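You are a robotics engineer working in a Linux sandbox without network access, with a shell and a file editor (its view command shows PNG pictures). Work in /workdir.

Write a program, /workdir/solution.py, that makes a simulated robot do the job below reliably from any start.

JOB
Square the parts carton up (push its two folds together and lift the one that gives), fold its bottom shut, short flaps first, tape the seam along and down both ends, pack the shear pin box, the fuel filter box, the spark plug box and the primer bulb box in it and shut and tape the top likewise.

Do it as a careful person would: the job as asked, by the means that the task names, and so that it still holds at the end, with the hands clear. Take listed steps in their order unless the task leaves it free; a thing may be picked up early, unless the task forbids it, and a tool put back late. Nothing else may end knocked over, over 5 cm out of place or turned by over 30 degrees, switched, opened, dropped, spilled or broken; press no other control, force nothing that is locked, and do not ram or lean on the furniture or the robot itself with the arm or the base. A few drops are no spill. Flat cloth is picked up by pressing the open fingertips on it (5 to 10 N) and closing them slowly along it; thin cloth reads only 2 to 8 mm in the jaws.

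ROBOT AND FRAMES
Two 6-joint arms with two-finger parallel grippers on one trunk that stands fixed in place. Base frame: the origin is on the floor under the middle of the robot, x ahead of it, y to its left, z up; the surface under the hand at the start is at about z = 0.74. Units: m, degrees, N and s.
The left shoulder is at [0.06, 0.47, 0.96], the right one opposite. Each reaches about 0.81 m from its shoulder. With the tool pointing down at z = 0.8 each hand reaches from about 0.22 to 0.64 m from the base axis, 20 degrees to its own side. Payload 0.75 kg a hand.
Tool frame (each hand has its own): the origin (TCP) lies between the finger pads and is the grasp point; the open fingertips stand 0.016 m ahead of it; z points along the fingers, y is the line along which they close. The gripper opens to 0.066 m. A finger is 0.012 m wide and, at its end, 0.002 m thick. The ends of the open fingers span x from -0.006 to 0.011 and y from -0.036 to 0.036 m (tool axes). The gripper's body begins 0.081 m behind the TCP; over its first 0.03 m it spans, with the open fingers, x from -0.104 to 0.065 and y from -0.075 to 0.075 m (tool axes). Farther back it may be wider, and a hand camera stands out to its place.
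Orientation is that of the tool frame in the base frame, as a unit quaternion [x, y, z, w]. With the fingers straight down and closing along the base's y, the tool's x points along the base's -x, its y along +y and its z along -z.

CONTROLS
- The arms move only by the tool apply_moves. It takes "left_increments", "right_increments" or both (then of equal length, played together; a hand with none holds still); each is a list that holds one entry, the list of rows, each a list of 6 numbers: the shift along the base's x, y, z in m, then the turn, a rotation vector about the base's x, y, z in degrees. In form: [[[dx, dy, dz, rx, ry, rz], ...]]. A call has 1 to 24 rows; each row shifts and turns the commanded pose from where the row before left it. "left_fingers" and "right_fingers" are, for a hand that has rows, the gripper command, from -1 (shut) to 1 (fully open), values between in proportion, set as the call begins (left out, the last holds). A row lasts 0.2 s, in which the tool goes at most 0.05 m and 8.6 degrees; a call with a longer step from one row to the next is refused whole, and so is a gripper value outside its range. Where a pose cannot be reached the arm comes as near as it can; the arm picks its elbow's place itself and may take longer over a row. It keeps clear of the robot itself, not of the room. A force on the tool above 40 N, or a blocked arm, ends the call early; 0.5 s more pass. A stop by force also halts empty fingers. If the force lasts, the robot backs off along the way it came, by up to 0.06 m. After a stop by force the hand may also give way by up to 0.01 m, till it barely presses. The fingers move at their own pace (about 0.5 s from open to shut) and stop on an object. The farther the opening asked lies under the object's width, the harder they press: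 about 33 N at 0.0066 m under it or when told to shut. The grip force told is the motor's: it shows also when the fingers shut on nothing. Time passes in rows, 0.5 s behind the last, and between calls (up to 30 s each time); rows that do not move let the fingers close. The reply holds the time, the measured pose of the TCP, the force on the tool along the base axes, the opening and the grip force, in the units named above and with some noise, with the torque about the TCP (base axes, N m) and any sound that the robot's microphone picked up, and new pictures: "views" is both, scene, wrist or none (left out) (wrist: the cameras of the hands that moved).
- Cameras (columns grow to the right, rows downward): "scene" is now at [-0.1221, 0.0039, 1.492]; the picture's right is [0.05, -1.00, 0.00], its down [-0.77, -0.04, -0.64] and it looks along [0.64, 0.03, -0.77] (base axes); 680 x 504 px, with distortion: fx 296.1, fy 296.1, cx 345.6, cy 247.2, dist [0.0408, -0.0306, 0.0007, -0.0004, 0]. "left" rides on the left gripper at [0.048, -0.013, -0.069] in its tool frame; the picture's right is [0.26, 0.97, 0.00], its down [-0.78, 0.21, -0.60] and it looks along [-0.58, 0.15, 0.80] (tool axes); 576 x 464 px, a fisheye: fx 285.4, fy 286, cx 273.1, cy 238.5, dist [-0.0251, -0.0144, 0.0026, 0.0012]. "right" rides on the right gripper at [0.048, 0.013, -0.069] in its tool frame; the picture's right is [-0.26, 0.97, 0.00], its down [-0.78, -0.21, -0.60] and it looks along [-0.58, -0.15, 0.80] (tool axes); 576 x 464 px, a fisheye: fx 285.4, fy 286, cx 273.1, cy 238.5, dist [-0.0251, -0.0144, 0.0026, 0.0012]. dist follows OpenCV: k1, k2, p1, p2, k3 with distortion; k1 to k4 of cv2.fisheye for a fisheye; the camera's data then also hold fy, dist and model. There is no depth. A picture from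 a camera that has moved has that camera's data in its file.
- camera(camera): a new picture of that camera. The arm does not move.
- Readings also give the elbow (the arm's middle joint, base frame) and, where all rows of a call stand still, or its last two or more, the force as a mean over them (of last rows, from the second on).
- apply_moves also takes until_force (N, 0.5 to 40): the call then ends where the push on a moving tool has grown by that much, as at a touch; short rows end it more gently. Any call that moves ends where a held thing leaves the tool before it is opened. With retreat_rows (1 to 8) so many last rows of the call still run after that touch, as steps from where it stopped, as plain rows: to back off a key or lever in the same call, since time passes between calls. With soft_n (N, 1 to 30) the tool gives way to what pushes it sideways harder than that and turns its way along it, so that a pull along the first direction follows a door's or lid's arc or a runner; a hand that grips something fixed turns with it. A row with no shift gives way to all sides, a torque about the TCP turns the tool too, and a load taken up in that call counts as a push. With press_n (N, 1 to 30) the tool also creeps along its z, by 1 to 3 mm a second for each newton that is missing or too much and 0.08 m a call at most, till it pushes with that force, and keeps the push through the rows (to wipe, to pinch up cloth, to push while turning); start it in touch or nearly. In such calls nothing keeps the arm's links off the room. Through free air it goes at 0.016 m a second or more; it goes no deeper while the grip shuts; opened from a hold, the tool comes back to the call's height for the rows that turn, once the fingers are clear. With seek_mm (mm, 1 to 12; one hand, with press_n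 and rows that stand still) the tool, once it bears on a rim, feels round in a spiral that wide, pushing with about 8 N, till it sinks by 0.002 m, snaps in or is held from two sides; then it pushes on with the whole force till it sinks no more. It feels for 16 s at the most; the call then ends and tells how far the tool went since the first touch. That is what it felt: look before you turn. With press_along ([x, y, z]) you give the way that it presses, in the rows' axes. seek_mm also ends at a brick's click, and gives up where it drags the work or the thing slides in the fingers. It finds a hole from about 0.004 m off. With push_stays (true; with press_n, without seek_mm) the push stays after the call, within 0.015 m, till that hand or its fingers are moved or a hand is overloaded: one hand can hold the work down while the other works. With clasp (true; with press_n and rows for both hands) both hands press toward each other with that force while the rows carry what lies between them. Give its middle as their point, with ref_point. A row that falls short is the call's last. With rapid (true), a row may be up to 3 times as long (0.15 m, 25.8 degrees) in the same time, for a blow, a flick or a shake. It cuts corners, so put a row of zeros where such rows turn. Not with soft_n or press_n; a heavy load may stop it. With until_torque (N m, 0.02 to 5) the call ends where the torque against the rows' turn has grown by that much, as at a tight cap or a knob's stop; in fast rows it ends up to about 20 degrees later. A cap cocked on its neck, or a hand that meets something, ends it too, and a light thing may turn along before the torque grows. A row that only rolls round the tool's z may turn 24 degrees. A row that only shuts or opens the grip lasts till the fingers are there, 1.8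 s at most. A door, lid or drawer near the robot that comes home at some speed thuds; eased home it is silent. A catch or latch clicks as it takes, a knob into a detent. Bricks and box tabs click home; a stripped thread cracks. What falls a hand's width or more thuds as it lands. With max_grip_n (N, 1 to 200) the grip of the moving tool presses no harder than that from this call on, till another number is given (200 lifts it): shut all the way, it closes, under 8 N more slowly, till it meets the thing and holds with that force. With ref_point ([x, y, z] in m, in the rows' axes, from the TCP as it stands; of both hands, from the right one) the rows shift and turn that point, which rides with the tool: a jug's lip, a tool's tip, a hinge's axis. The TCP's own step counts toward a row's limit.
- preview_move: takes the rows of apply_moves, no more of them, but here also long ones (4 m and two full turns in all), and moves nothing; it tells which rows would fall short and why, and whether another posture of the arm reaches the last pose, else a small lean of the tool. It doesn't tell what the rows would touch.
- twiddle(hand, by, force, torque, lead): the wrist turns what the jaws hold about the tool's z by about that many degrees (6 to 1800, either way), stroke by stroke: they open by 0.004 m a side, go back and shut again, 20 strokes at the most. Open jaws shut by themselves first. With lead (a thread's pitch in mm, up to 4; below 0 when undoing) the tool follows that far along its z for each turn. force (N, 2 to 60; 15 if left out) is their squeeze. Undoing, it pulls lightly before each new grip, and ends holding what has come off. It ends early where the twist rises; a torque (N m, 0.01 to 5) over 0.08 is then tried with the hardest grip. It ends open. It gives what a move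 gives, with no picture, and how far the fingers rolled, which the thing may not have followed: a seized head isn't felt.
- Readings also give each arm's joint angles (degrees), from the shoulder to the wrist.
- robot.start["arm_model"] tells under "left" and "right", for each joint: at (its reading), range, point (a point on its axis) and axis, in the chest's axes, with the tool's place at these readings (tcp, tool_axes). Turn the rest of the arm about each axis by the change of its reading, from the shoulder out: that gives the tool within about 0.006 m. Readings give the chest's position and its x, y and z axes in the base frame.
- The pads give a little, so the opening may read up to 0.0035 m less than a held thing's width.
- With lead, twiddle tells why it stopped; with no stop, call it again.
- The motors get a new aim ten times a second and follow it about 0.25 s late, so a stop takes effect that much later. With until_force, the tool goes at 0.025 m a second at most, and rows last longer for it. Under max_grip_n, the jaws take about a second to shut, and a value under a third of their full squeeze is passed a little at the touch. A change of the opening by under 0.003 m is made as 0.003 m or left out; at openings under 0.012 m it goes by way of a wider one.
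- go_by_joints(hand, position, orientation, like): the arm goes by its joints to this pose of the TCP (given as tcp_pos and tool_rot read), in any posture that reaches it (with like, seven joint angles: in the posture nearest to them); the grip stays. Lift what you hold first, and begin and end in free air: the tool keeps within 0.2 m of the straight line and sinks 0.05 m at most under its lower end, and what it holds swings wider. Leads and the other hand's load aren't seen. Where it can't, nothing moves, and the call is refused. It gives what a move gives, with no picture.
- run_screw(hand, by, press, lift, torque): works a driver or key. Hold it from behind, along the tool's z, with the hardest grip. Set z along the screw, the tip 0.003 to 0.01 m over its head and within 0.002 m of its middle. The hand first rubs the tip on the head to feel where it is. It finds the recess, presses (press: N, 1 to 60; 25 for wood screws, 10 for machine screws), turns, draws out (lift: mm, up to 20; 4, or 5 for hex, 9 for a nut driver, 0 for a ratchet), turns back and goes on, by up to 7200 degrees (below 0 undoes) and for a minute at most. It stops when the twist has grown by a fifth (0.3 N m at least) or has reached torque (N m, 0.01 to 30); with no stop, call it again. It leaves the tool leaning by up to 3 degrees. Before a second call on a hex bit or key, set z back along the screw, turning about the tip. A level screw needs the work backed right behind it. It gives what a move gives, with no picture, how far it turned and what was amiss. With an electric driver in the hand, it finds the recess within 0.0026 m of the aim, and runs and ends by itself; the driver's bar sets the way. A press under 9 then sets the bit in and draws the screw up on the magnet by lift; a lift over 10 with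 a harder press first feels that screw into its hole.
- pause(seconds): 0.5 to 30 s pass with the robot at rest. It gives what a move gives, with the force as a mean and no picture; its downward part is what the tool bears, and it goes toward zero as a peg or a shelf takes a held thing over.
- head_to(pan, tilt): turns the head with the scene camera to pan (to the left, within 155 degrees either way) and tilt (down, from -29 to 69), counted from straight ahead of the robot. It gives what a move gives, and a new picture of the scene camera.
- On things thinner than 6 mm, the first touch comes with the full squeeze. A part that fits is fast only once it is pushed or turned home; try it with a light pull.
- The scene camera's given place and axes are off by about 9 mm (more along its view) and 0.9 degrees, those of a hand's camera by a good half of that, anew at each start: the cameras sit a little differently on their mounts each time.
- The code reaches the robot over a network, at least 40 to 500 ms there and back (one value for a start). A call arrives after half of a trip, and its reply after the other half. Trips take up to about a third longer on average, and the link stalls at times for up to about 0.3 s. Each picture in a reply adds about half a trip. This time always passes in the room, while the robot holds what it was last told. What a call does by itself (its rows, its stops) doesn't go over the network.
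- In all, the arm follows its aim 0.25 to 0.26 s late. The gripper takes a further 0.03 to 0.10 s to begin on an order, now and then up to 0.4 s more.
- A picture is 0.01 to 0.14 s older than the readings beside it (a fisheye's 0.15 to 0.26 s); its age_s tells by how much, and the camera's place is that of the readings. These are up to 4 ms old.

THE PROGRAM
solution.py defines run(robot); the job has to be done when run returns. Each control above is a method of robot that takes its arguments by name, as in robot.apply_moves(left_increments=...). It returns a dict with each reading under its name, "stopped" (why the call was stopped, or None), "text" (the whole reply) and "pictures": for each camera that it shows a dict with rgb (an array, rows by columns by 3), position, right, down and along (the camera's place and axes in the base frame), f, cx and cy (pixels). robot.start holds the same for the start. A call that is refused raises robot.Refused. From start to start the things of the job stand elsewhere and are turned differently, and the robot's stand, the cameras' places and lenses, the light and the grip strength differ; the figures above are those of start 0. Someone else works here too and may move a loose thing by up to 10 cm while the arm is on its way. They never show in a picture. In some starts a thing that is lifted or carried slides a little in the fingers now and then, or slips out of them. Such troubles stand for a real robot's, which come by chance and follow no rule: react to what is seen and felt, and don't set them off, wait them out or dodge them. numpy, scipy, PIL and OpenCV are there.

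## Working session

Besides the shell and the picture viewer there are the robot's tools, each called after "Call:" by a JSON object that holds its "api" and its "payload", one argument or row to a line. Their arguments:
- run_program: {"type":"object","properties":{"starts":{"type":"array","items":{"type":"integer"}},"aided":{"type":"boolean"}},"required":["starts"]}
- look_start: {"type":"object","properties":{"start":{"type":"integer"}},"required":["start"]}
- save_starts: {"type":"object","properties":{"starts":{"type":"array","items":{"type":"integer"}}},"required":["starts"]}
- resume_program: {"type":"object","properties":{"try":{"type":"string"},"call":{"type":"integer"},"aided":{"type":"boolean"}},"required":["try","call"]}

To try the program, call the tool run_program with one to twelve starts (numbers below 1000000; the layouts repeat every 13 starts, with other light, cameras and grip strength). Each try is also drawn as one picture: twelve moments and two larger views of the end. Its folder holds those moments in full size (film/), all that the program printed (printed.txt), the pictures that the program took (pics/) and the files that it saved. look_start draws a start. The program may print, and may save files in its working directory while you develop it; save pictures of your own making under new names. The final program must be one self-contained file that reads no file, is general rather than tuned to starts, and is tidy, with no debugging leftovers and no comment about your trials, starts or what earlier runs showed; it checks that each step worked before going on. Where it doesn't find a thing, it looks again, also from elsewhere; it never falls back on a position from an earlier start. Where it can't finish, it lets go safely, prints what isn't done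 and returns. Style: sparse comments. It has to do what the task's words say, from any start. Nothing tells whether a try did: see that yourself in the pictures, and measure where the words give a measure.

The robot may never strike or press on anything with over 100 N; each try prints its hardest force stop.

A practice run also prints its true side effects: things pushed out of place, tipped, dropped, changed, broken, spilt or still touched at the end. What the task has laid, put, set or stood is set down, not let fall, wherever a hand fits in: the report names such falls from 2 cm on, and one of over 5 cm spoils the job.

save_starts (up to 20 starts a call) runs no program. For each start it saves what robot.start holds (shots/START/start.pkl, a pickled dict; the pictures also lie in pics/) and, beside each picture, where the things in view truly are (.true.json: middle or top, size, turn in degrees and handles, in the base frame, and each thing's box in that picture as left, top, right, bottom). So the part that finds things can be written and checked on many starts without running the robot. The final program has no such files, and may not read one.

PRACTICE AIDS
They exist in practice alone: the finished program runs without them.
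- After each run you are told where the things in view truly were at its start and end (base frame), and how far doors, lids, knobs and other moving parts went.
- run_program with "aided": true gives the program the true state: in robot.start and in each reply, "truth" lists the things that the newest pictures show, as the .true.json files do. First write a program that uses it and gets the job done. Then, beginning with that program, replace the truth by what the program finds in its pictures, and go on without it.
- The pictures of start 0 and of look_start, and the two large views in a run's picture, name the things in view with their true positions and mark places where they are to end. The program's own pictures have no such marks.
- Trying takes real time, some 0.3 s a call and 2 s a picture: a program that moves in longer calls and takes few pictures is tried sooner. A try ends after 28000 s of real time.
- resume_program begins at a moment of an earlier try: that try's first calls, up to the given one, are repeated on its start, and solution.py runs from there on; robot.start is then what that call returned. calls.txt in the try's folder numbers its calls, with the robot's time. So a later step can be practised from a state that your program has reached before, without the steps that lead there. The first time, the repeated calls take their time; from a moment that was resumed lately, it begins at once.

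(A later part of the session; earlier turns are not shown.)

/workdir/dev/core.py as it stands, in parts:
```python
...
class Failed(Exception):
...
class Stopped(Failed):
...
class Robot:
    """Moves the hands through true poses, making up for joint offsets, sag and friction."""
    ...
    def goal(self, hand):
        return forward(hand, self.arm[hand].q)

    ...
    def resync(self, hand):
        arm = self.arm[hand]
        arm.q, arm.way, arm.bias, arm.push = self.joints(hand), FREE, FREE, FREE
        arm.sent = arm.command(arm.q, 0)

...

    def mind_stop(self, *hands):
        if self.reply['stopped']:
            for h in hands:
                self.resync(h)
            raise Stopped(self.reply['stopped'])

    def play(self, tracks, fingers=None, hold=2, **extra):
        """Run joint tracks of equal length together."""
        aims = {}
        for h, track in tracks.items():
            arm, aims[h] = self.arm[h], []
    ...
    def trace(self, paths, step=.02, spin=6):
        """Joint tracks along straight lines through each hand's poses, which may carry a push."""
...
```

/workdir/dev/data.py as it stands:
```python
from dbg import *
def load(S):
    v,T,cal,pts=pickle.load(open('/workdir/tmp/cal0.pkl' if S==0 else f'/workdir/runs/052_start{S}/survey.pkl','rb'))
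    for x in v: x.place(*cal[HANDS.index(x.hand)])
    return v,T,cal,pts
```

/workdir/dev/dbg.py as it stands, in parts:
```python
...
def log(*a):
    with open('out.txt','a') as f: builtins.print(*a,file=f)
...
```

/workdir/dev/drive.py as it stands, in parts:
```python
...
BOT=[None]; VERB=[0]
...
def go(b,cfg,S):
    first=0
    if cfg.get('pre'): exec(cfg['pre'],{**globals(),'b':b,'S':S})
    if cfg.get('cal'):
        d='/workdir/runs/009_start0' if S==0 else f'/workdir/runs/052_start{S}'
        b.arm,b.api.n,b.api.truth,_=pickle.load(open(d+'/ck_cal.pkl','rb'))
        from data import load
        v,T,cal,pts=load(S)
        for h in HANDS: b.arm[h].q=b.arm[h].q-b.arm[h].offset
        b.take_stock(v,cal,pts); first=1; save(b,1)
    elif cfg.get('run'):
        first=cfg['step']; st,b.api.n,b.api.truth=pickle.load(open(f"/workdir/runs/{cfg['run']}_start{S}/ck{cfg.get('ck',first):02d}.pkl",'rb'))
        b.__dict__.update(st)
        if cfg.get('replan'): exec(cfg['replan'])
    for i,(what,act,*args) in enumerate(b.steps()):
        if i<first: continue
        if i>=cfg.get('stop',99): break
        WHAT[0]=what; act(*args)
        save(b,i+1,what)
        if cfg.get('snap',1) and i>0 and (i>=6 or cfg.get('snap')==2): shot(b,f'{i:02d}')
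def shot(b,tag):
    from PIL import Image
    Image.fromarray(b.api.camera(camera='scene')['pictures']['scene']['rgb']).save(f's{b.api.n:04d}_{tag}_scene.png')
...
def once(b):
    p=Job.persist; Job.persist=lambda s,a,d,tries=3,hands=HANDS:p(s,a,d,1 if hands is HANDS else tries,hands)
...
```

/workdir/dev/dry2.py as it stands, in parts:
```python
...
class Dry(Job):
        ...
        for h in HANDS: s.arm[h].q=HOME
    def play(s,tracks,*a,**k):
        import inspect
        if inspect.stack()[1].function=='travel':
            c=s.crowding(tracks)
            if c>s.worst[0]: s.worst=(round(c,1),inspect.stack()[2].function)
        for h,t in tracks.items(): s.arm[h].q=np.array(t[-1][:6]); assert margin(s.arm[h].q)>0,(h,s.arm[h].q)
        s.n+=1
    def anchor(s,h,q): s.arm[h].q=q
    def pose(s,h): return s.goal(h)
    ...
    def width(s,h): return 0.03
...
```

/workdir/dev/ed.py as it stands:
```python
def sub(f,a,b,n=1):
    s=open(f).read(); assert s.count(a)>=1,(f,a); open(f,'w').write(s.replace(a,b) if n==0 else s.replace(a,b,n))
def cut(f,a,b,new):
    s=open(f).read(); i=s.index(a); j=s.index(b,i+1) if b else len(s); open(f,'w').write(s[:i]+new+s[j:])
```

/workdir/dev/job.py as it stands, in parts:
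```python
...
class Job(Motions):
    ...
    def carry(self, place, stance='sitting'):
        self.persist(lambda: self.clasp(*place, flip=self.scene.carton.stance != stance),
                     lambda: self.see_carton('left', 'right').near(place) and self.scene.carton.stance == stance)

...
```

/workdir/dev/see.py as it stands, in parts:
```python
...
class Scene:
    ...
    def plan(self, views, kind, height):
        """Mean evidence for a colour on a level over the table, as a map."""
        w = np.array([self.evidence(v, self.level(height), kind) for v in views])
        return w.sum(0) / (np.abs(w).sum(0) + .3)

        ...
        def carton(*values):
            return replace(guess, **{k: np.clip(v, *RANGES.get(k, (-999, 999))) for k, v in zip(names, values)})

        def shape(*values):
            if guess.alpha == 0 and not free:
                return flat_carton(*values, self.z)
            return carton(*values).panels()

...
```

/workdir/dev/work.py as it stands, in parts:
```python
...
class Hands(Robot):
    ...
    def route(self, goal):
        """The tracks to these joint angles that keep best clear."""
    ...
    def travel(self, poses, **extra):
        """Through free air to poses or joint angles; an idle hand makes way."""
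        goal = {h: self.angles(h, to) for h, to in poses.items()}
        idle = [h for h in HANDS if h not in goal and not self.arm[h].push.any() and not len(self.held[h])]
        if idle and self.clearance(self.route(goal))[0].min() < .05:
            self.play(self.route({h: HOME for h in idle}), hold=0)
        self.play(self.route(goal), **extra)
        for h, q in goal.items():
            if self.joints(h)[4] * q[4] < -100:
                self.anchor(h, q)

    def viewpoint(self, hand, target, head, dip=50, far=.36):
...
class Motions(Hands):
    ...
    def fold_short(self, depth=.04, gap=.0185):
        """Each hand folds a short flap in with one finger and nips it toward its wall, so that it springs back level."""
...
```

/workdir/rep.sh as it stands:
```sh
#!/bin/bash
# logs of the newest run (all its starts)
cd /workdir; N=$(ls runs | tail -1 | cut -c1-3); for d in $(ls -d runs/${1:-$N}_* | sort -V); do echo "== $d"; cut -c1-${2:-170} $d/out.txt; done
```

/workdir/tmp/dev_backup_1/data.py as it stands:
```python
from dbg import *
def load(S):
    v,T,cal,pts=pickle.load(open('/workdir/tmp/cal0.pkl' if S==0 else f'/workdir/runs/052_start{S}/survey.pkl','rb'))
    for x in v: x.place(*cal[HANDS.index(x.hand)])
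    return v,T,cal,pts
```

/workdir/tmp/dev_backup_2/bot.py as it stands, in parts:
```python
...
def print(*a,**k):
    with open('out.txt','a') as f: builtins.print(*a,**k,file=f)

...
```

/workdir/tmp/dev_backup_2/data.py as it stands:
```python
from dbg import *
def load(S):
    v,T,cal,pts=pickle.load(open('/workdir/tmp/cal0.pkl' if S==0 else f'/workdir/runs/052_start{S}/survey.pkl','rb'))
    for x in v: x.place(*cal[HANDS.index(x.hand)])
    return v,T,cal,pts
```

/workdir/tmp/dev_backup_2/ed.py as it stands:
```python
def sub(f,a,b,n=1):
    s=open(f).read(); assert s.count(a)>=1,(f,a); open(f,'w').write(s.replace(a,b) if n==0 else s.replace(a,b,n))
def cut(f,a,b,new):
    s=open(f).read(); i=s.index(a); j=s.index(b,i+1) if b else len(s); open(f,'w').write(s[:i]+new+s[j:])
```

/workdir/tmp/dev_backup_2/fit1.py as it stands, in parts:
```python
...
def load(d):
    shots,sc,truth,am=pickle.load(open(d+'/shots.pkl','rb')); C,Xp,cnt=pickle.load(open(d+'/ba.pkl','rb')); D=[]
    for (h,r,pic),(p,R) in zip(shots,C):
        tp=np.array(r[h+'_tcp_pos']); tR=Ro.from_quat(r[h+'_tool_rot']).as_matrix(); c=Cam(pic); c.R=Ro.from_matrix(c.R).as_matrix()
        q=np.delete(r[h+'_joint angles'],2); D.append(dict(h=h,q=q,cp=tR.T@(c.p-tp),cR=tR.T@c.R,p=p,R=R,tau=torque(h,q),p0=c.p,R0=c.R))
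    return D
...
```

Call:
{"api": "resume_program", "payload": {
  "try": "083_start0",
  "call": 277,
  "aided": true
}}

```text
start 0: the program ran to its end; ended at 1505 s after 513 calls; force stops 3, the hardest at 40 N; side effects: none; picture: runs/085_start0/film.png
truly, at the start (base frame, m): shear pin box middle [0.334, -0.263, 0.752], turned -90.0 degrees; parts carton inside top [0.304, 0.028, 0.813], turned -89.0 degrees; fuel filter box middle [0.548, 0.179, 0.758], turned 134.0 degrees; spark plug box middle [0.325, 0.206, 0.753], turned 172.0 degrees; primer bulb box middle [0.612, -0.16, 0.756], turned -104.0 degrees; parts carton back wall middle [0.348, -0.111, 0.751], turned to 178.0 degrees (shut 90.0, open 0.0); parts carton back bottom flap middle [0.264, -0.112, 0.751], turned to 0.0 degrees (shut 90.0, open 0.0); parts carton back top flap middle [0.431, -0.11, 0.751], turned to 0.0 degrees (shut 90.0, open 0.0); parts carton left wall middle [0.346, 0.059, 0.748], turned to 2.0 degrees (shut 90.0, open 0.0); parts carton left bottom flap middle [0.266, 0.058, 0.748], turned to 0.0 degrees (shut 90.0, open 0.0); parts carton front bottom flap middle [0.262, 0.028, 0.742], turned to 0.0 degrees (shut 90.0, open 0.0); parts carton front top flap middle [0.43, 0.03, 0.742], turned to 0.0 degrees (shut 90.0, open 0.0); parts carton left top flap middle [0.426, 0.06, 0.748], turned to 0.0 degrees (shut 90.0, open 0.0); red tape gun middle [0.445, -0.406, 0.769], turned 10.0 degrees
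truly, at the end (base frame, m): parts carton middle [0.436, -0.107, 0.79], turned -11.0 degrees; shear pin box middle [0.403, -0.147, 0.758], turned -104.0 degrees; parts carton inside top [0.422, -0.177, 0.748], turned -11.0 degrees; fuel filter box middle [0.447, -0.155, 0.764], turned 76.0 degrees; spark plug box middle [0.427, -0.155, 0.793], turned 77.0 degrees; primer bulb box middle [0.39, -0.21, 0.762], turned -103.0 degrees; parts carton back top flap middle [0.398, -0.268, 0.866], turned to -37.7 degrees (shut 90.0, open 0.0); parts carton front top flap middle [0.441, -0.085, 0.866], turned to -38.9 degrees (shut 90.0, open 0.0); parts carton left top flap middle [0.354, -0.165, 0.83], turned to 96.1 degrees (shut 90.0, open 0.0); parts carton back wall middle [0.402, -0.247, 0.79], turned to 87.8 degrees (shut 90.0, open 0.0); parts carton left wall middle [0.319, -0.157, 0.79], turned to 92.2 degrees (shut 90.0, open 0.0); parts carton right top flap middle [0.484, -0.189, 0.832], turned to 93.7 degrees (shut 90.0, open 0.0); parts carton front bottom flap middle [0.429, -0.142, 0.742], turned to 90.2 degrees (shut 90.0, open 0.0); parts carton back bottom flap middle [0.409, -0.212, 0.742], turned to 90.2 degrees (shut 90.0, open 0.0); red tape gun middle [0.478, -0.393, 0.769], turned -41.0 degrees; parts carton right wall middle [0.519, -0.197, 0.79], turned to 92.2 degrees (shut 90.0, open 0.0)
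truly, parts that move: parts carton back wall turns from 90 (shut) to 0 (open) degrees: 178 at the start, 87.4 to 178 on the way, 87.8 at the end; parts carton back bottom flap turns from 90 (shut) to 0 (open) degrees: 0 at the start, -0.5 to 90.5 on the way, 90.2 at the end; parts carton back top flap turns from 90 (shut) to 0 (open) degrees: 0 at the start, -95.9 to 3.8 on the way, -37.7 at the end; parts carton left wall turns from 90 (shut) to 0 (open) degrees: 2 at the start, 2 to 92.6 on the way, 92.2 at the end; parts carton left bottom flap turns from 90 (shut) to 0 (open) degrees: 0 at the start, 0 to 96.2 on the way, 89.8 at the end; parts carton front bottom flap turns from 90 (shut) to 0 (open) degrees: 0 at the start, 0 to 90.5 on the way, 90.2 at the end; parts carton front top flap turns from 90 (shut) to 0 (open) degrees: 0 at the start, -98.5 to 3.1 on the way, -38.9 at the end; parts carton left top flap turns from 90 (shut) to 0 (open) degrees: 0 at the start, -1.3 to 164.3 on the way, 96.1 at the end
```

```bash
cd /workdir; ./rep.sh 085 170; cat runs/085_start0/ck.txt
```

```text
== runs/085_start0
   [293] fit sta (400,-48,-18.4) a90 s81 l90 r90 d(-1,5,3.3) q0.96 | a92 s96/94 l90/90
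  !! call 339 heard: snap
   [361] taped True ###############... ################## 1.00 rrrrrrrrrrrrrrs
ck13 362
ck15 388
   [422] in shear True [-3. -3.] 7 1 8
   [455] in fuel  True [-7.  3.] 7 1 4
   [487] in spark True [-10.   2.] 41 2 7
   [517] in prime True [ 0. -5.] 6 1 9
ck19 518
  !! call 528 right hand OOR: row 7 (row 7: the arm can't take that pose from this posture; short by 0.01 m and 3.0 degrees)
   [531] fit sit (399,-59,-22.9) a90 s0 l-53 r-53 d(4,-9,-0.9) q0.97 | a92 s-1/1 l-51/-49
  !! call 539 stopped in row 22 (right hand): the force on the tool passed its limit at 40 N 
   [552] fit sit (428,-139,-15.9) a90 s35 l-51 r-44 d(29,-81,7.0) q0.96 | a92 s-1/32 l-51/-49
   > [552] not yet: stopped in row 22 (right hand): the force on the tool passed its limit at 40 N (the readings are from after the stop); the commanded pose is now the m
   [570] fit sit (428,-150,-11.5) a90 s89 l-52 r-47 d(-1,-11,4.4) q0.96 | a92 s97/94 l-50/-49
  !! call 573 stopped in row 12 (right hand): the force on the tool passed its limit at 40 N 
   > [585] not yet: stopped in row 12 (right hand): the force on the tool passed its limit at 40 N (the readings are from after the stop); the commanded pose is now the m
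  !! call 587 stopped in row 13 (right hand): the force on the tool passed its limit at 40 N 
   [599] fit sit (423,-182,-12.5) a90 s89 l-42 r-34 d(-4,-26,-0.5) q0.96 | a92 s96/94 l-39/-38
   > [599] not yet: stopped in row 13 (right hand): the force on the tool passed its limit at 40 N (the readings are from after the stop); the commanded pose is now the m
   > [613] not yet: the left hand does not reach [ 0.445 -0.082  0.807]
   [625] fit sit (423,-185,-12.7) a90 s89 l90 r90 d(0,-2,-0.5) q0.86 | a92 s96/94 l-39/-38
   [625] fit sit (424,-182,-13.3) a90 s89 l90 r90 d(1,2,-0.5) q0.86 | a92 s96/94 l-39/-38
   [633] taped False .##.......######## ...........####### 0.29 
   > [633] not yet: the left hand does not reach [ 0.445 -0.082  0.807]
   > [648] not yet: the left hand does not reach [ 0.443 -0.082  0.807]
   > [662] not yet: the left hand does not reach [ 0.444 -0.082  0.807]
   > [676] not yet: the left hand does not reach [ 0.443 -0.082  0.807]
   [688] fit sit (424,-182,-12.7) a90 s89 l90 r90 d(1,0,-0.9) q0.86 | a92 s96/94 l-39/-38
   [688] fit sit (424,-183,-13.0) a90 s89 l90 r90 d(-0,-0,-0.4) q0.86 | a92 s96/94 l-39/-38
   [696] taped False .#........######## ...........####### 0.30 
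   > [696] not yet: the left hand does not reach [ 0.443 -0.082  0.807]
   > [711] not yet: the left hand does not reach [ 0.445 -0.082  0.807]
   > [725] not yet: the left hand does not reach [ 0.444 -0.083  0.807]
   > [739] not yet: the left hand does not reach [ 0.443 -0.083  0.807]
   [751] fit sit (424,-182,-13.0) a90 s89 l90 r90 d(1,0,-1.2) q0.86 | a92 s96/94 l-39/-38
   [751] fit sit (424,-185,-12.8) a90 s89 l90 r90 d(0,-3,0.2) q0.86 | a92 s96/94 l-39/-38
   [759] taped False .#........######## ...........####### 0.29 
   > [759] not yet: the left hand does not reach [ 0.443 -0.083  0.807]
   > [774] not yet: the left hand does not reach [ 0.444 -0.082  0.807]
   > [788] not yet: the left hand does not reach [ 0.444 -0.082  0.807]
FAILED shutting and taping the top | 'too many retries' | say:11 < persist:40 < carry:265 < shut_and_tape:252 < persist:34 < seal:262
[789] at l [ 373  -22 1017] e[-1  1  0] F[ 5 -9  3] w66 | r [ 316 -312 1016] e[ 0 -1 -1] F[ 0  0 -2] w66
13:362 14:377 15:388 16:423 17:456 18:488 19:518 20:532 21:571 
```

```bash
cd /workdir; cat >> dev/drive.py <<'EOF'
def joints(b,hands=HANDS,pics=()):
    """planned and read joints after every call"""
    import inspect
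    call=Robot.call
    def c(self,name,**k):
        r=call(self,name,**k)
        if self is b and name!='pause':
            f=[f for f in inspect.stack(0)[1:8] if f.function not in('play','follow','both','move','travel','shift')][0]
            log(f"[{b.api.n}] {f.function}:{f.lineno}",*[f"{h[0]} {b.arm[h].q.round().astype(int)} {b.joints(h).round().astype(int)} F{np.round(r[h+'_force']).astype(int)}".replace('  ',' ').replace('  ',' ').replace('[ ','[') for h in hands])
            if f.function in pics: shot(b,f.function)
        return r
    Robot.call=c
EOF
cat > dev/cfg.json <<'EOF'
{"run":"085","step":19,"stop":21,"snap":0,"pre":"joints(b,['right'],['fold_short']); once(b)"}
EOF
```

```text
(no output)
```

Call:
{"api": "resume_program", "payload": {
  "try": "085_start0",
  "call": 518,
  "aided": true
}}

```text
start 0: the program ran to its end; ended at 1047 s after 38 calls; force stops 1, the hardest at 45 N; side effects: none; picture: runs/086_start0/film.png
truly, at the start (base frame, m): shear pin box middle [0.334, -0.263, 0.752], turned -90.0 degrees; parts carton inside top [0.304, 0.028, 0.813], turned -89.0 degrees; fuel filter box middle [0.548, 0.179, 0.758], turned 134.0 degrees; spark plug box middle [0.325, 0.206, 0.753], turned 172.0 degrees; primer bulb box middle [0.612, -0.16, 0.756], turned -104.0 degrees; parts carton back wall middle [0.348, -0.111, 0.751], turned to 178.0 degrees (shut 90.0, open 0.0); parts carton back bottom flap middle [0.264, -0.112, 0.751], turned to 0.0 degrees (shut 90.0, open 0.0); parts carton back top flap middle [0.431, -0.11, 0.751], turned to 0.0 degrees (shut 90.0, open 0.0); parts carton left wall middle [0.346, 0.059, 0.748], turned to 2.0 degrees (shut 90.0, open 0.0); parts carton left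 bottom flap middle [0.266, 0.058, 0.748], turned to 0.0 degrees (shut 90.0, open 0.0); parts carton front bottom flap middle [0.262, 0.028, 0.742], turned to 0.0 degrees (shut 90.0, open 0.0); parts carton front top flap middle [0.43, 0.03, 0.742], turned to 0.0 degrees (shut 90.0, open 0.0); parts carton left top flap middle [0.426, 0.06, 0.748], turned to 0.0 degrees (shut 90.0, open 0.0); red tape gun middle [0.445, -0.406, 0.769], turned 10.0 degrees
truly, at the end (base frame, m): parts carton middle [0.36, 0.058, 0.859], turned 158.0 degrees; shear pin box middle [0.338, -0.583, 0.752], turned 159.0 degrees; parts carton inside top [0.334, -0.009, 0.901], turned 158.0 degrees; fuel filter box middle [0.551, 0.288, 0.758], turned 160.0 degrees; spark plug box middle [0.314, 0.317, 0.753], turned 150.0 degrees; primer bulb box middle [0.602, -0.61, 0.756], turned 166.0 degrees; parts carton front bottom flap middle [0.347, 0.025, 0.907], turned to 90.4 degrees (shut 90.0, open 0.0); parts carton right bottom flap middle [0.275, 0.016, 0.901], turned to 93.2 degrees (shut 90.0, open 0.0); parts carton back bottom flap middle [0.325, -0.044, 0.907], turned to 90.4 degrees (shut 90.0, open 0.0); parts carton left bottom flap middle [0.397, -0.036, 0.9], turned to 95.7 degrees (shut 90.0, open 0.0); parts carton back wall middle [0.312, -0.078, 0.859], turned to 87.8 degrees (shut 90.0, open 0.0); parts carton right wall middle [0.242, 0.028, 0.859], turned to 92.2 degrees (shut 90.0, open 0.0); parts carton left wall middle [0.431, -0.048, 0.859], turned to 92.2 degrees (shut 90.0, open 0.0); parts carton front top flap middle [0.36, 0.057, 0.775], turned to 1.4 degrees (shut 90.0, open 0.0); parts carton right top flap middle [0.242, 0.028, 0.779], turned to 0.8 degrees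 (shut 90.0, open 0.0); parts carton back top flap middle [0.312, -0.078, 0.775], turned to -1.5 degrees (shut 90.0, open 0.0)
truly, parts that move: parts carton back wall turns from 90 (shut) to 0 (open) degrees: 178 at the start, 87.4 to 178 on the way, 87.8 at the end; parts carton back bottom flap turns from 90 (shut) to 0 (open) degrees: 0 at the start, -0.5 to 90.5 on the way, 90.4 at the end; parts carton back top flap turns from 90 (shut) to 0 (open) degrees: 0 at the start, -12.7 to 3.8 on the way, -1.5 at the end; parts carton left wall turns from 90 (shut) to 0 (open) degrees: 2 at the start, 2 to 92.6 on the way, 92.2 at the end; parts carton left bottom flap turns from 90 (shut) to 0 (open) degrees: 0 at the start, 0 to 96.2 on the way, 95.7 at the end; parts carton front bottom flap turns from 90 (shut) to 0 (open) degrees: 0 at the start, 0 to 90.5 on the way, 90.4 at the end; parts carton front top flap turns from 90 (shut) to 0 (open) degrees: 0 at the start, -6.9 to 12.4 on the way, 1.4 at the end; parts carton left top flap turns from 90 (shut) to 0 (open) degrees: 0 at the start, -1.3 to 0 on the way, -1.2 at the end
```

```bash
cd /workdir; ./rep.sh 086 150 | head -40
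```

```text
== runs/086_start0
[519] clasp:562 r [25 9 115 -123 -49 79] [-3 -5 106 76 91 -112] F[8 0 1]
[520] anchor:268 r [25 9 115 -123 -49 79] [25 8 115 -123 -49 79] F[1 0 3]
[521] clasp:564 r [28 46 114 -66 -71 19] [27 46 114 -66 -71 19] F[-4 -3 1]
[522] settle:351 r [28 46 114 -66 -71 19] [28 46 114 -66 -71 18] F[-2 -2 0]
[523] settle:351 r [28 46 114 -66 -71 19] [28 46 114 -66 -71 18] F[-1 -1 0]
[524] settle:351 r [28 46 114 -66 -71 19] [28 46 114 -66 -71 18] F[-1 -1 0]
[525] clasp:566 r [29 47 112 -65 -70 19] [29 47 112 -64 -70 19] F[1 -9 -2]
[526] clasp:569 r [33 40 135 -36 -76 3] [33 40 134 -36 -76 2] F[4 2 -7]
[527] clasp:571 r [33 42 134 -36 -77 2] [34 42 134 -35 -77 2] F[-1 0 -2]
[528] clasp:572 r [29 -13 136 -122 -32 97] [29 -12 137 -122 -32 96] F[0 1 -6]
[529] watch:136 r [43 -5 106 6 66 -22] [44 -5 106 6 65 -22] F[-2 -1 -2]
   [532] fit sit (407,-52,-19.4) a90 s0 l4 r2 d(12,-2,2.6) q0.96 | a92 s-1/1 l-0/-0
[534] fold_short:351 r [21 22 92 33 44 -70] [22 22 92 33 44 -70] F[-9 -4 -1]
[536] fold_short:352 r [32 39 69 24 45 -53] [32 39 69 24 44 -53] F[1 0 0]
[538] settle:351 r [32 39 69 24 45 -53] [32 39 68 25 45 -53] F[2 2 0]
[539] settle:351 r [32 39 69 24 45 -53] [32 39 68 25 45 -53] F[4 1 0]
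[540] settle:351 r [32 39 69 24 45 -53] [32 39 68 25 45 -53] F[4 2 1]
[541] fold_short:354 r [37 41 84 32 28 -60] [38 36 83 34 28 -56] F[-13 -8 29]
  !! call 543 stopped in row 2 (right hand): the force on the tool passed its limit at 45 N 
[543] settle:351 r [37 41 84 32 28 -60] [38 36 83 34 28 -56] F[-3 -4 4]
[545] withdraw:66 r [38 36 83 34 28 -56] [38 36 83 34 28 -56] F[-1 0 3]
[546] let_go:182 r [38 36 83 34 28 -56] [38 36 83 34 28 -56] F[-4 -2 2]
[547] rise:55 r [38 27 64 19 54 -37] [38 27 65 19 54 -37] F[0 0 -1]
[548] anchor:268 r [38 27 64 19 54 -37] [38 27 64 19 54 -37] F[-5 -4 -4]
[549] let_go:182 r [38 27 64 19 54 -37] [38 27 64 19 55 -37] F[2 1 0]
[550] rise:55 r [38 27 64 19 54 -37] [38 27 64 19 54 -37] F[2 1 1]
[551] anchor:268 r [38 27 64 19 54 -37] [38 27 64 19 54 -37] F[2 1 0]
[552] watch:136 r [42 -4 105 6 66 -22] [42 -4 105 6 65 -22] F[-2 -1 -3]
   [555] fit sit (345,-16,-24.5) a90 s4 l2 r4 d(-62,36,-5.1) q0.97 | a92 s-1/1 l1/-2
   > [555] not yet: stopped in row 2 (right hand): the force on the tool passed its limit at 45 N (the readings are from after the stop); the commande
FAILED folding the short top flaps | stopped in row 2 (right hand): the force on the tool passed its limit at 45 N (the readings are from after the st
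[556] at l [ 345  105 1018] e[-1  1  1] F[-1  2 -1] w66 | r [ 329 -201 1016] e[ 0 -1 -1] F[-2 -1 -3] w66
```

```bash
cd /workdir; cat > /tmp/e1.py <<'EOF'
from ed import *
cut('drive.py','def joints(b,',None,'''import inspect
_call=Robot.call; FILM=[]
def call(self,name,**k):
    """every call goes to trace.txt; a scene picture after stops and in the motions named in FILM"""
    r=_call(self,name,**k)
    if self is BOT[0] and name!='pause':
        st=[f for f in inspect.stack(0)[1:10] if f.function not in('play','follow','both','move','travel','shift','roll','mind_stop')]
        where='<'.join(f'{f.function}:{f.lineno}' for f in st[:2]); j=lambda v:','.join(str(int(round(x))) for x in v); o=f"[{self.api.n}] {where}"
        for h in HANDS:
            if h+'_increments' in k or k.get('hand')==h:
                o+=f" |{h[0]} q{j(self.joints(h))} e{j((self.pose(h)[0]-self.goal(h)[0])*1e3)} F{j(r[h+'_force'])} w{self.width(h)*1e3:.1f}"
        o+=' '+' '.join(l[7:] for l in r['text'].splitlines() if l.startswith('heard'))
        odd=r['stopped'] or 'out of reach' in r['text']
        if odd: log('     ',o)
        if odd or st[0].function in FILM and self.scene.carton.stance in FILM:
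            shot(self,st[0].function); T=self.api.fresh; i=T.get('inside',{})
            o+=f" || {i.get('top')} {i.get('yaw')} "+' '.join(f"{k[0]}{k.split()[1][0]}{T[k]['now']:.0f}" for k in T if k.endswith('flap') and abs(T[k]['now'])>3 and (k.split()[1]=='top')==(self.scene.carton.stance=='sitting'))
        open('trace.txt','a').write(o+'\\n')
    return r
Robot.call=call
''')
EOF
cd dev; PYTHONPATH=. python3 /tmp/e1.py; cd ..; sed -n '240,265p' runs/085_start0/calls.txt | head -3; grep -n "^53[0-9] \|^54[0-9] " runs/085_start0/calls.txt | cut -d: -f2 | tr '\n' ';'; ls runs/085_start0/film
```

```text
240 440.1 s apply_moves
241 441.3 s apply_moves
242 444.0 s apply_moves
530 1008.5 s camera;531 1008.7 s camera;532 1010.1 s pause;533 1014.0 s apply_moves;534 1016.4 s go_by_joints;535 1019.0 s apply_moves;536 1020.5 s apply_moves;537 1021.9 s apply_moves;538 1023.4 s apply_moves;539 1028.3 s apply_moves;540 1030.4 s pause;541 1032.0 s apply_moves;542 1033.7 s apply_moves;543 1036.8 s apply_moves;544 1037.6 s go_by_joints;545 1039.3 s apply_moves;546 1042.3 s apply_moves;547 1044.5 s apply_moves;548 1045.4 s go_by_joints;549 1049.7 s apply_moves;00_508s.png
01_564s.png
02_626s.png
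03_695s.png
04_773s.png
05_858s.png
06_959s.png
07_1066s.png
08_1184s.png
09_1316s.png
10_1465s.png
11_1505s.png
```

```bash
cd /workdir; grep -n "^51[89] \|^52[0-9] " runs/085_start0/calls.txt | cut -d: -f2 | tr '\n' ';'; cd dev; cat > t31.py <<'EOF'
import sys; sys.argv=sys.argv[:1]
from dry2 import *
st,n,T=pickle.load(open('../runs/085_start0/ck19.pkl','rb'))
b=Dry(st['scene']); b.__dict__.update(st); b.put_back={}
play=Dry.play
def p(s,tr,*a,**k):
    import inspect
    print([f'{f.function}:{f.lineno}' for f in inspect.stack(0)[1:4]])
    for h,t in tr.items():
        t=np.array(t)[:,:6]; print('   ',h,len(t),*[str(q.round().astype(int)).replace('  ',' ').replace('  ',' ') for q in t[np.unique(np.linspace(0,len(t)-1,4).astype(int))]])
    play(s,tr,*a,**k)
Dry.play=p
b.carry(b.plan.seal); 
st,n,T=pickle.load(open('../runs/085_start0/ck20.pkl','rb')); b.__dict__.update(st); print(b.scene.carton)
b.fold_short()
EOF
python3 t31.py | head -36 | cut -c1-200
```

```text
518 981.1 s pause;519 986.0 s apply_moves;520 989.3 s apply_moves;521 990.7 s apply_moves;522 992.2 s apply_moves;523 993.6 s apply_moves;524 995.9 s apply_moves;525 998.8 s apply_moves;526 1000.4 s apply_moves;527 1005.0 s apply_moves;528 1007.2 s apply_moves;529 1008.3 s pause;['travel:115', 'clasp:562', '<lambda>:265']
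    left 19 [ 47 2 99 8 66 -25] [ 40 5 104 24 61 -50] [ 33 8 108 40 55 -75] [ 26 10 113 56 50 -101]
    right 19 [ 47 1 100 -1 60 -16] [ 40 3 105 -42 24 16] [ 32 6 110 -82 -13 48] [ 25 9 115 -123 -49 79]
['follow:325', 'clasp:564', '<lambda>:265']
    left 11 [ 25 13 115 60 49 -106] [ 25 21 118 72 46 -122] [ 25 30 118 89 49 -141] [ 28 47 111 112 71 -160]
    right 11 [ 25 11 117 -119 -47 74] [ 25 19 120 -106 -45 57] [ 24 29 120 -88 -49 38] [ 28 46 114 -66 -71 19]
['follow:325', 'both:70', 'clasp:566']
    left 6 [ 29 47 111 113 70 -159] [ 30 47 110 113 70 -159] [ 30 47 110 113 70 -159] [ 30 47 110 113 70 -159]
    right 6 [ 28 46 113 -66 -71 19] [ 29 47 112 -65 -70 19] [ 29 47 112 -65 -70 19] [ 29 47 112 -65 -70 19]
['follow:325', 'both:70', 'clasp:569']
    left 13 [ 30 47 110 113 70 -159] [ 29 46 107 110 70 -155] [ 29 52 92 98 72 -144] [ 30 60 73 88 78 -132]
    right 13 [ 29 46 113 -65 -70 20] [ 29 44 116 -62 -70 18] [ 31 41 125 -49 -71 10] [ 34 40 133 -35 -74 4]
['follow:325', 'both:70', 'clasp:571']
    left 4 [ 30 60 72 88 78 -132] [ 30 61 72 88 78 -132] [ 30 61 72 88 78 -132] [ 30 62 72 88 77 -133]
    right 4 [ 34 41 133 -35 -75 4] [ 34 41 133 -35 -75 3] [ 34 42 133 -35 -75 3] [ 34 42 132 -35 -76 3]
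['follow:325', 'clasp:572', '<lambda>:265']
    left 16 [ 29 62 72 88 78 -133] [ 26 48 78 62 67 -119] [ 26 40 77 52 70 -108] [ 27 34 71 46 76 -97]
    right 16 [ 34 42 133 -35 -76 3] [ 30 19 143 -49 -42 16] [ 30 1 142 -82 -27 54] [ 30 -11 135 -123 -31 98]
['travel:115', 'watch:136', 'see_carton:35']
    left 19 [ 28 33 72 44 76 -93] [ 36 25 77 31 74 -69] [ 43 17 82 18 71 -44] [ 51 10 87 5 69 -20]
    right 19 [ 31 -11 133 -116 -26 92] [ 35 -9 124 -75 5 54] [ 39 -7 115 -35 35 16] [ 43 -5 106 6 66 -22]
Carton(stance='sitting', table=np.float64(0.7454598564568983), x=np.float64(0.3992560413300318), y=np.float64(-0.05868345575555164), yaw=np.float64(-22.852686075909848), alpha=90, short=0, left=np.flo
['travel:115', 'fold_short:351', '<module>:15']
    left 15 [ 50 8 90 9 66 -27] [ 48 2 101 23 56 -57] [ 46 -5 114 41 43 -94] [ 46 8 116 44 40 -102]
    right 15 [ 41 -5 105 8 63 -26] [ 33 -1 103 18 54 -43] [ 23 3 100 30 43 -64] [ 21 18 99 33 40 -68]
['follow:325', 'both:70', 'fold_short:352']
    left 8 [ 48 9 115 44 38 -99] [ 53 13 112 43 35 -95] [ 57 17 108 42 33 -90] [ 60 22 102 39 32 -85]
    right 8 [ 23 20 96 32 40 -66] [ 26 25 90 29 39 -61] [ 29 30 83 27 40 -56] [ 32 35 76 24 40 -51]
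['follow:325', 'fold_short:354', '<module>:15']
    left 21 [ 60 23 100 39 33 -85] [ 57 28 93 38 36 -86] [ 56 34 89 41 35 -90] [ 56 38 91 47 31 -97]
    right 21 [ 33 34 77 24 40 -50] [ 36 31 84 23 35 -48] [ 38 33 89 26 29 -50] [ 38 38 89 32 24 -57]
['let_go:182', 'fold_short:357', '<module>:15']
    left 1 [ 56 38 91 47 31 -97]
    right 1 [ 38 38 89 32 24 -57]
['fold_short:358', '<module>:15']
    left 1 [ 56 38 91 47 31 -97]
```

```bash
cd /workdir/dev; cat > /tmp/e1.py <<'EOF'
from ed import *
cut('core.py','    def mind_stop','    def play','''    def mind_stop(self, *hands):
        trouble = self.reply['stopped']
        if 'out of reach' in self.reply['text'] or any(self.joints(h)[4] * self.arm[h].q[4] < -200 for h in hands if self.arrived):
            trouble = trouble or 'an arm has not followed its path'
        if trouble:
            for h in hands:
                self.resync(h)
            raise Stopped(trouble)

''')
sub('core.py','''        trouble = self.reply['stopped']
        if 'out of reach' in self.reply['text'] or any(self.joints(h)[4] * self.arm[h].q[4] < -200 for h in hands if self.arrived):
            trouble = trouble or 'an arm has not followed its path'
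''','''        trouble = self.reply['stopped'] or 'out of reach' in self.reply['text'] and 'an arm has fallen short of its path'
''')
sub('work.py','''        self.play(self.route(goal), **extra)
        for h, q in goal.items():
            if self.joints(h)[4] * q[4] < -100:
                self.anchor(h, q)
''','''        tracks = self.route(goal)
        bends = np.array([np.r_[self.arm[h].q[4], track[:, 4]] for h, track in tracks.items()])
        straight = np.flatnonzero((np.abs(bends[bends.min(1) * bends.max(1) < 0, 1:]) < 16).any(0))
        if len(straight):  # only a move by joints takes a wrist through its straight position
            first, last = straight[0], min(straight[-1] + 1, bends.shape[1] - 2)
            if first:
                self.play({h: track[:first] for h, track in tracks.items()}, hold=0)
            for h, track in tracks.items():
                self.anchor(h, track[last])
            tracks = {h: track[last:] for h, track in tracks.items()}
        self.play(tracks, **extra)
        if any(self.joints(h)[4] * q[4] < -200 for h, q in goal.items()):
            raise Failed('a wrist is bent the wrong way')
''')
sub('drive.py',"FILM=[]","FILM=[]")
sub('drive.py',"    if cfg.get('pre')","    FILM[:]=cfg.get('film',[])\n    if cfg.get('pre')")
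EOF
PYTHONPATH=. python3 /tmp/e1.py; python3 dry2.py 0 3 6 9 | grep -v "^      "; echo '{"snap":0,"film":["sitting","fold_short"]}' > cfg.json
```

```text
layout 0
   5s
layout 3
   > not yet: it does not come out right
   > not yet: it does not come out right
   > not yet: it does not come out right
   > not yet: it does not come out right
   6s
layout 6
   > not yet: it does not come out right
   > not yet: it does not come out right
   > not yet: it does not come out right
   6s
layout 9
   5s
```

Call:
{"api": "run_program", "payload": {
  "starts": [0,1,4,8],
  "aided": true
}}

```text
start 0: the program ran to its end; ended at 1816 s after 899 calls; force stops 0; side effects: none; picture: runs/087_start0/film.png
truly, at the start (base frame, m): shear pin box middle [0.334, -0.263, 0.752], turned -90.0 degrees; parts carton inside top [0.304, 0.028, 0.813], turned -89.0 degrees; fuel filter box middle [0.548, 0.179, 0.758], turned 134.0 degrees; spark plug box middle [0.325, 0.206, 0.753], turned 172.0 degrees; primer bulb box middle [0.612, -0.16, 0.756], turned -104.0 degrees; parts carton back wall middle [0.348, -0.111, 0.751], turned to 178.0 degrees (shut 90.0, open 0.0); parts carton back bottom flap middle [0.264, -0.112, 0.751], turned to 0.0 degrees (shut 90.0, open 0.0); parts carton back top flap middle [0.431, -0.11, 0.751], turned to 0.0 degrees (shut 90.0, open 0.0); parts carton left wall middle [0.346, 0.059, 0.748], turned to 2.0 degrees (shut 90.0, open 0.0); parts carton left bottom flap middle [0.266, 0.058, 0.748], turned to 0.0 degrees (shut 90.0, open 0.0); parts carton front bottom flap middle [0.262, 0.028, 0.742], turned to 0.0 degrees (shut 90.0, open 0.0); parts carton front top flap middle [0.43, 0.03, 0.742], turned to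 0.0 degrees (shut 90.0, open 0.0); parts carton left top flap middle [0.426, 0.06, 0.748], turned to 0.0 degrees (shut 90.0, open 0.0); red tape gun middle [0.445, -0.406, 0.769], turned 10.0 degrees
truly, at the end (base frame, m): parts carton middle [0.421, 0.011, 0.79], turned -21.0 degrees; parts carton left top flap middle [0.331, -0.032, 0.83], turned to 97.2 degrees (shut 90.0, open 0.0); parts carton left wall middle [0.298, -0.019, 0.79], turned to 91.5 degrees (shut 90.0, open 0.0); parts carton back top flap middle [0.378, -0.088, 0.838], turned to 90.5 degrees (shut 90.0, open 0.0); parts carton front top flap middle [0.408, -0.022, 0.838], turned to 90.6 degrees (shut 90.0, open 0.0); parts carton back wall middle [0.365, -0.121, 0.79], turned to 88.5 degrees (shut 90.0, open 0.0)
truly, parts that move: parts carton back wall turns from 90 (shut) to 0 (open) degrees: 178 at the start, 45 to 178 on the way, 88.5 at the end; parts carton back bottom flap turns from 90 (shut) to 0 (open) degrees: 0 at the start, -13.9 to 90.6 on the way, 90 at the end; parts carton back top flap turns from 90 (shut) to 0 (open) degrees: 0 at the start, -93.9 to 90.6 on the way, 90.5 at the end; parts carton left wall turns from 90 (shut) to 0 (open) degrees: 2 at the start, 2 to 135 on the way, 91.5 at the end; parts carton left bottom flap turns from 90 (shut) to 0 (open) degrees: 0 at the start, 0 to 162.7 on the way, 89.9 at the end; parts carton front bottom flap turns from 90 (shut) to 0 (open) degrees: 0 at the start, 0 to 90.6 on the way, 90.2 at the end; parts carton front top flap turns from 90 (shut) to 0 (open) degrees: 0 at the start, -98.9 to 90.6 on the way, 90.6 at the end; parts carton left top flap turns from 90 (shut) to 0 (open) degrees: 0 at the start,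 -1.4 to 162.7 on the way, 97.2 at the end

start 1: the program ran to its end; ended at 1610 s after 827 calls; force stops 2, the hardest at 40 N; side effects: none; picture: runs/087_start1/film.png
truly, at the start (base frame, m): shear pin box middle [0.346, -0.28, 0.752], turned 173.0 degrees; parts carton inside top [0.376, 0.022, 0.813], turned -88.0 degrees; fuel filter box middle [0.414, 0.189, 0.758], turned -82.0 degrees; spark plug box middle [0.344, 0.232, 0.753], turned -99.0 degrees; primer bulb box middle [0.454, -0.253, 0.756], turned -66.0 degrees; parts carton back bottom flap middle [0.339, -0.119, 0.751], turned to 0.0 degrees (shut 90.0, open 0.0); parts carton back wall middle [0.423, -0.116, 0.751], turned to 178.0 degrees (shut 90.0, open 0.0); parts carton left bottom flap middle [0.337, 0.051, 0.748], turned to 0.0 degrees (shut 90.0, open 0.0); parts carton front bottom flap middle [0.335, 0.021, 0.742], turned to 0.0 degrees (shut 90.0, open 0.0); parts carton back top flap middle [0.507, -0.113, 0.751], turned to 0.0 degrees (shut 90.0, open 0.0); parts carton left wall middle [0.417, 0.054, 0.748], turned to 2.0 degrees (shut 90.0, open 0.0); parts carton left top flap middle [0.497, 0.057, 0.748], turned to 0.0 degrees (shut 90.0, open 0.0); parts carton front top flap middle [0.502, 0.027, 0.742], turned to 0.0 degrees (shut 90.0, open 0.0)
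truly, at the end (base frame, m): parts carton middle [0.435, 0.073, 0.79], turned -17.0 degrees; fuel filter box middle [0.442, 0.018, 0.764], turned 72.0 degrees; parts carton left top flap middle [0.349, 0.024, 0.837], turned to 86.1 degrees (shut 90.0, open 0.0); parts carton left wall middle [0.315, 0.035, 0.79], turned to 90.8 degrees (shut 90.0, open 0.0); parts carton front top flap middle [0.427, 0.047, 0.861], turned to 50.1 degrees (shut 90.0, open 0.0); parts carton back top flap middle [0.389, -0.067, 0.874], turned to -6.2 degrees (shut 90.0, open 0.0); parts carton back wall middle [0.39, -0.063, 0.79], turned to 89.2 degrees (shut 90.0, open 0.0); parts carton right top flap middle [0.476, -0.014, 0.831], turned to 95.3 degrees (shut 90.0, open 0.0); parts carton right bottom flap middle [0.476, -0.014, 0.745], turned to 89.7 degrees (shut 90.0, open 0.0); parts carton right wall middle [0.509, -0.026, 0.79], turned to 90.8 degrees (shut 90.0, open 0.0)
truly, parts that move: parts carton back bottom flap turns from 90 (shut) to 0 (open) degrees: 0 at the start, -15.1 to 90.8 on the way, 90.2 at the end; parts carton back wall turns from 90 (shut) to 0 (open) degrees: 178 at the start, 45 to 178 on the way, 89.2 at the end; parts carton left bottom flap turns from 90 (shut) to 0 (open) degrees: 0 at the start, 0 to 160.9 on the way, 89.7 at the end; parts carton front bottom flap turns from 90 (shut) to 0 (open) degrees: 0 at the start, 0 to 90.6 on the way, 90.4 at the end; parts carton back top flap turns from 90 (shut) to 0 (open) degrees: 0 at the start, -96.4 to 3.3 on the way, -6.2 at the end; parts carton left wall turns from 90 (shut) to 0 (open) degrees: 2 at the start, 2 to 135 on the way, 90.8 at the end; parts carton left top flap turns from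 90 (shut) to 0 (open) degrees: 0 at the start, -1.4 to 136.5 on the way, 86.1 at the end; parts carton front top flap turns from 90 (shut) to 0 (open) degrees: 0 at the start, -98.8 to 90.6 on the way, 50.1 at the end

start 4: the program ran to its end; ended at 1875 s after 951 calls; force stops 0; side effects: none; picture: runs/087_start4/film.png
truly, at the start (base frame, m): parts carton middle [0.424, -0.035, 0.742], turned -84.0 degrees; shear pin box middle [0.304, -0.326, 0.752], turned 38.0 degrees; parts carton inside top [0.382, -0.04, 0.813], turned -84.0 degrees; fuel filter box middle [0.335, 0.139, 0.758], turned -149.0 degrees; spark plug box middle [0.44, 0.191, 0.753], turned 56.0 degrees; primer bulb box middle [0.513, -0.316, 0.756], turned -176.0 degrees; parts carton back wall middle [0.438, -0.174, 0.751], turned to 178.0 degrees (shut 90.0, open 0.0); parts carton back top flap middle [0.522, -0.165, 0.751], turned to 0.0 degrees (shut 90.0, open 0.0); parts carton back bottom flap middle [0.355, -0.183, 0.751], turned to 0.0 degrees (shut 90.0, open 0.0); parts carton left bottom flap middle [0.341, -0.014, 0.748], turned to 0.0 degrees (shut 90.0, open 0.0); parts carton left wall middle [0.42, -0.005, 0.748], turned to 2.0 degrees (shut 90.0, open 0.0); red tape gun middle [0.537, -0.469, 0.769], turned 11.0 degrees; parts carton front bottom flap middle [0.34, -0.044, 0.742], turned to 0.0 degrees (shut 90.0, open 0.0); parts carton left top flap middle [0.5, 0.003, 0.748], turned to 0.0 degrees (shut 90.0, open 0.0); parts carton front top flap middle [0.507, -0.026, 0.742], turned to 0.0 degrees (shut 90.0, open 0.0); leaflet middle [0.753, 0.004, 0.873], turned -106.0 degrees
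truly, at the end (base frame, m): parts carton middle [0.418, -0.003, 0.79], turned -20.0 degrees; parts carton left top flap middle [0.331, -0.048, 0.83], turned to 97.0 degrees (shut 90.0, open 0.0); parts carton left wall middle [0.297, -0.036, 0.79], turned to 90.7 degrees (shut 90.0, open 0.0); parts carton front top flap middle [0.406, -0.036, 0.838], turned to 90.8 degrees (shut 90.0, open 0.0); parts carton back top flap middle [0.38, -0.104, 0.838], turned to 90.6 degrees (shut 90.0, open 0.0); parts carton back wall middle [0.368, -0.138, 0.79], turned to 89.3 degrees (shut 90.0, open 0.0)
truly, parts that move: parts carton back wall turns from 90 (shut) to 0 (open) degrees: 178 at the start, 45 to 178 on the way, 89.3 at the end; parts carton back top flap turns from 90 (shut) to 0 (open) degrees: 0 at the start, -96.7 to 90.8 on the way, 90.6 at the end; parts carton back bottom flap turns from 90 (shut) to 0 (open) degrees: 0 at the start, -15.6 to 90.6 on the way, 90.3 at the end; parts carton left bottom flap turns from 90 (shut) to 0 (open) degrees: 0 at the start, 0 to 160.3 on the way, 89.9 at the end; parts carton left wall turns from 90 (shut) to 0 (open) degrees: 2 at the start, 2 to 135 on the way, 90.7 at the end; parts carton front bottom flap turns from 90 (shut) to 0 (open) degrees: 0 at the start, -0.3 to 90.7 on the way, 90.2 at the end; parts carton left top flap turns from 90 (shut) to 0 (open) degrees: 0 at the start, -1.4 to 161.9 on the way, 97 at the end; parts carton front top flap turns from 90 (shut) to 0 (open) degrees: 0 at the start, -96.4 to 90.9 on the way, 90.8 at the end

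start 8: the program ran to its end; ended at 1452 s after 802 calls; force stops 5, the hardest at 40 N; side effects: none; picture: runs/087_start8/film.png
truly, at the start (base frame, m): shear pin box middle [0.278, -0.225, 0.752], turned 59.0 degrees; parts carton inside top [0.377, 0.071, 0.813], turned -98.0 degrees; fuel filter box middle [0.526, 0.239, 0.758], turned 111.0 degrees; spark plug box middle [0.383, 0.275, 0.753], turned 143.0 degrees; primer bulb box middle [0.419, -0.246, 0.756], turned 133.0 degrees; parts carton left bottom flap middle [0.343, 0.107, 0.748], turned to 0.0 degrees (shut 90.0, open 0.0); parts carton left wall middle [0.423, 0.095, 0.748], turned to 2.0 degrees (shut 90.0, open 0.0); parts carton front bottom flap middle [0.335, 0.077, 0.742], turned to 0.0 degrees (shut 90.0, open 0.0); parts carton left top flap middle [0.502, 0.083, 0.748], turned to 0.0 degrees (shut 90.0, open 0.0); parts carton front top flap middle [0.501, 0.053, 0.742], turned to 0.0 degrees (shut 90.0, open 0.0); parts carton back bottom flap middle [0.315, -0.061, 0.751], turned to 0.0 degrees (shut 90.0, open 0.0); parts carton back wall middle [0.398, -0.073, 0.751], turned to 178.0 degrees (shut 90.0, open 0.0); parts carton back top flap middle [0.481, -0.086, 0.751], turned to 0.0 degrees (shut 90.0, open 0.0)
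truly, at the end (base frame, m): parts carton middle [0.425, 0.049, 0.79], turned -19.0 degrees; fuel filter box middle [0.425, 0.001, 0.786], turned -111.0 degrees; spark plug box middle [0.417, -0.002, 0.817], turned 70.0 degrees; parts carton left top flap middle [0.337, 0.002, 0.84], turned to 80.1 degrees (shut 90.0, open 0.0); parts carton left wall middle [0.304, 0.014, 0.79], turned to 91.0 degrees (shut 90.0, open 0.0); parts carton front top flap middle [0.427, 0.055, 0.873], turned to -10.6 degrees (shut 90.0, open 0.0); parts carton back top flap middle [0.375, -0.089, 0.874], turned to -4.7 degrees (shut 90.0, open 0.0); parts carton back wall middle [0.376, -0.087, 0.79], turned to 89.0 degrees (shut 90.0, open 0.0); parts carton back bottom flap middle [0.388, -0.053, 0.742], turned to 90.2 degrees (shut 90.0, open 0.0); parts carton right top flap middle [0.466, -0.041, 0.848], turned to 67.9 degrees (shut 90.0, open 0.0); parts carton right bottom flap middle [0.464, -0.04, 0.747], turned to 92.5 degrees (shut 90.0, open 0.0); parts carton right wall middle [0.497, -0.052, 0.79], turned to 91.0 degrees (shut 90.0, open 0.0)
truly, parts that move: parts carton left bottom flap turns from 90 (shut) to 0 (open) degrees: 0 at the start, 0 to 162 on the way, 90 at the end; parts carton left wall turns from 90 (shut) to 0 (open) degrees: 2 at the start, 2 to 135 on the way, 91 at the end; parts carton front bottom flap turns from 90 (shut) to 0 (open) degrees: 0 at the start, -0.7 to 90.6 on the way, 90.3 at the end; parts carton left top flap turns from 90 (shut) to 0 (open) degrees: 0 at the start, -1.4 to 136.3 on the way, 80.1 at the end; parts carton front top flap turns from 90 (shut) to 0 (open) degrees: 0 at the start, -98.1 to 6.3 on the way, -10.6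 at the end; parts carton back bottom flap turns from 90 (shut) to 0 (open) degrees: 0 at the start, -16.9 to 90.7 on the way, 90.2 at the end; parts carton back wall turns from 90 (shut) to 0 (open) degrees: 178 at the start, 45 to 178 on the way, 89 at the end; parts carton back top flap turns from 90 (shut) to 0 (open) degrees: 0 at the start, -96 to 8.4 on the way, -4.7 at the end
```

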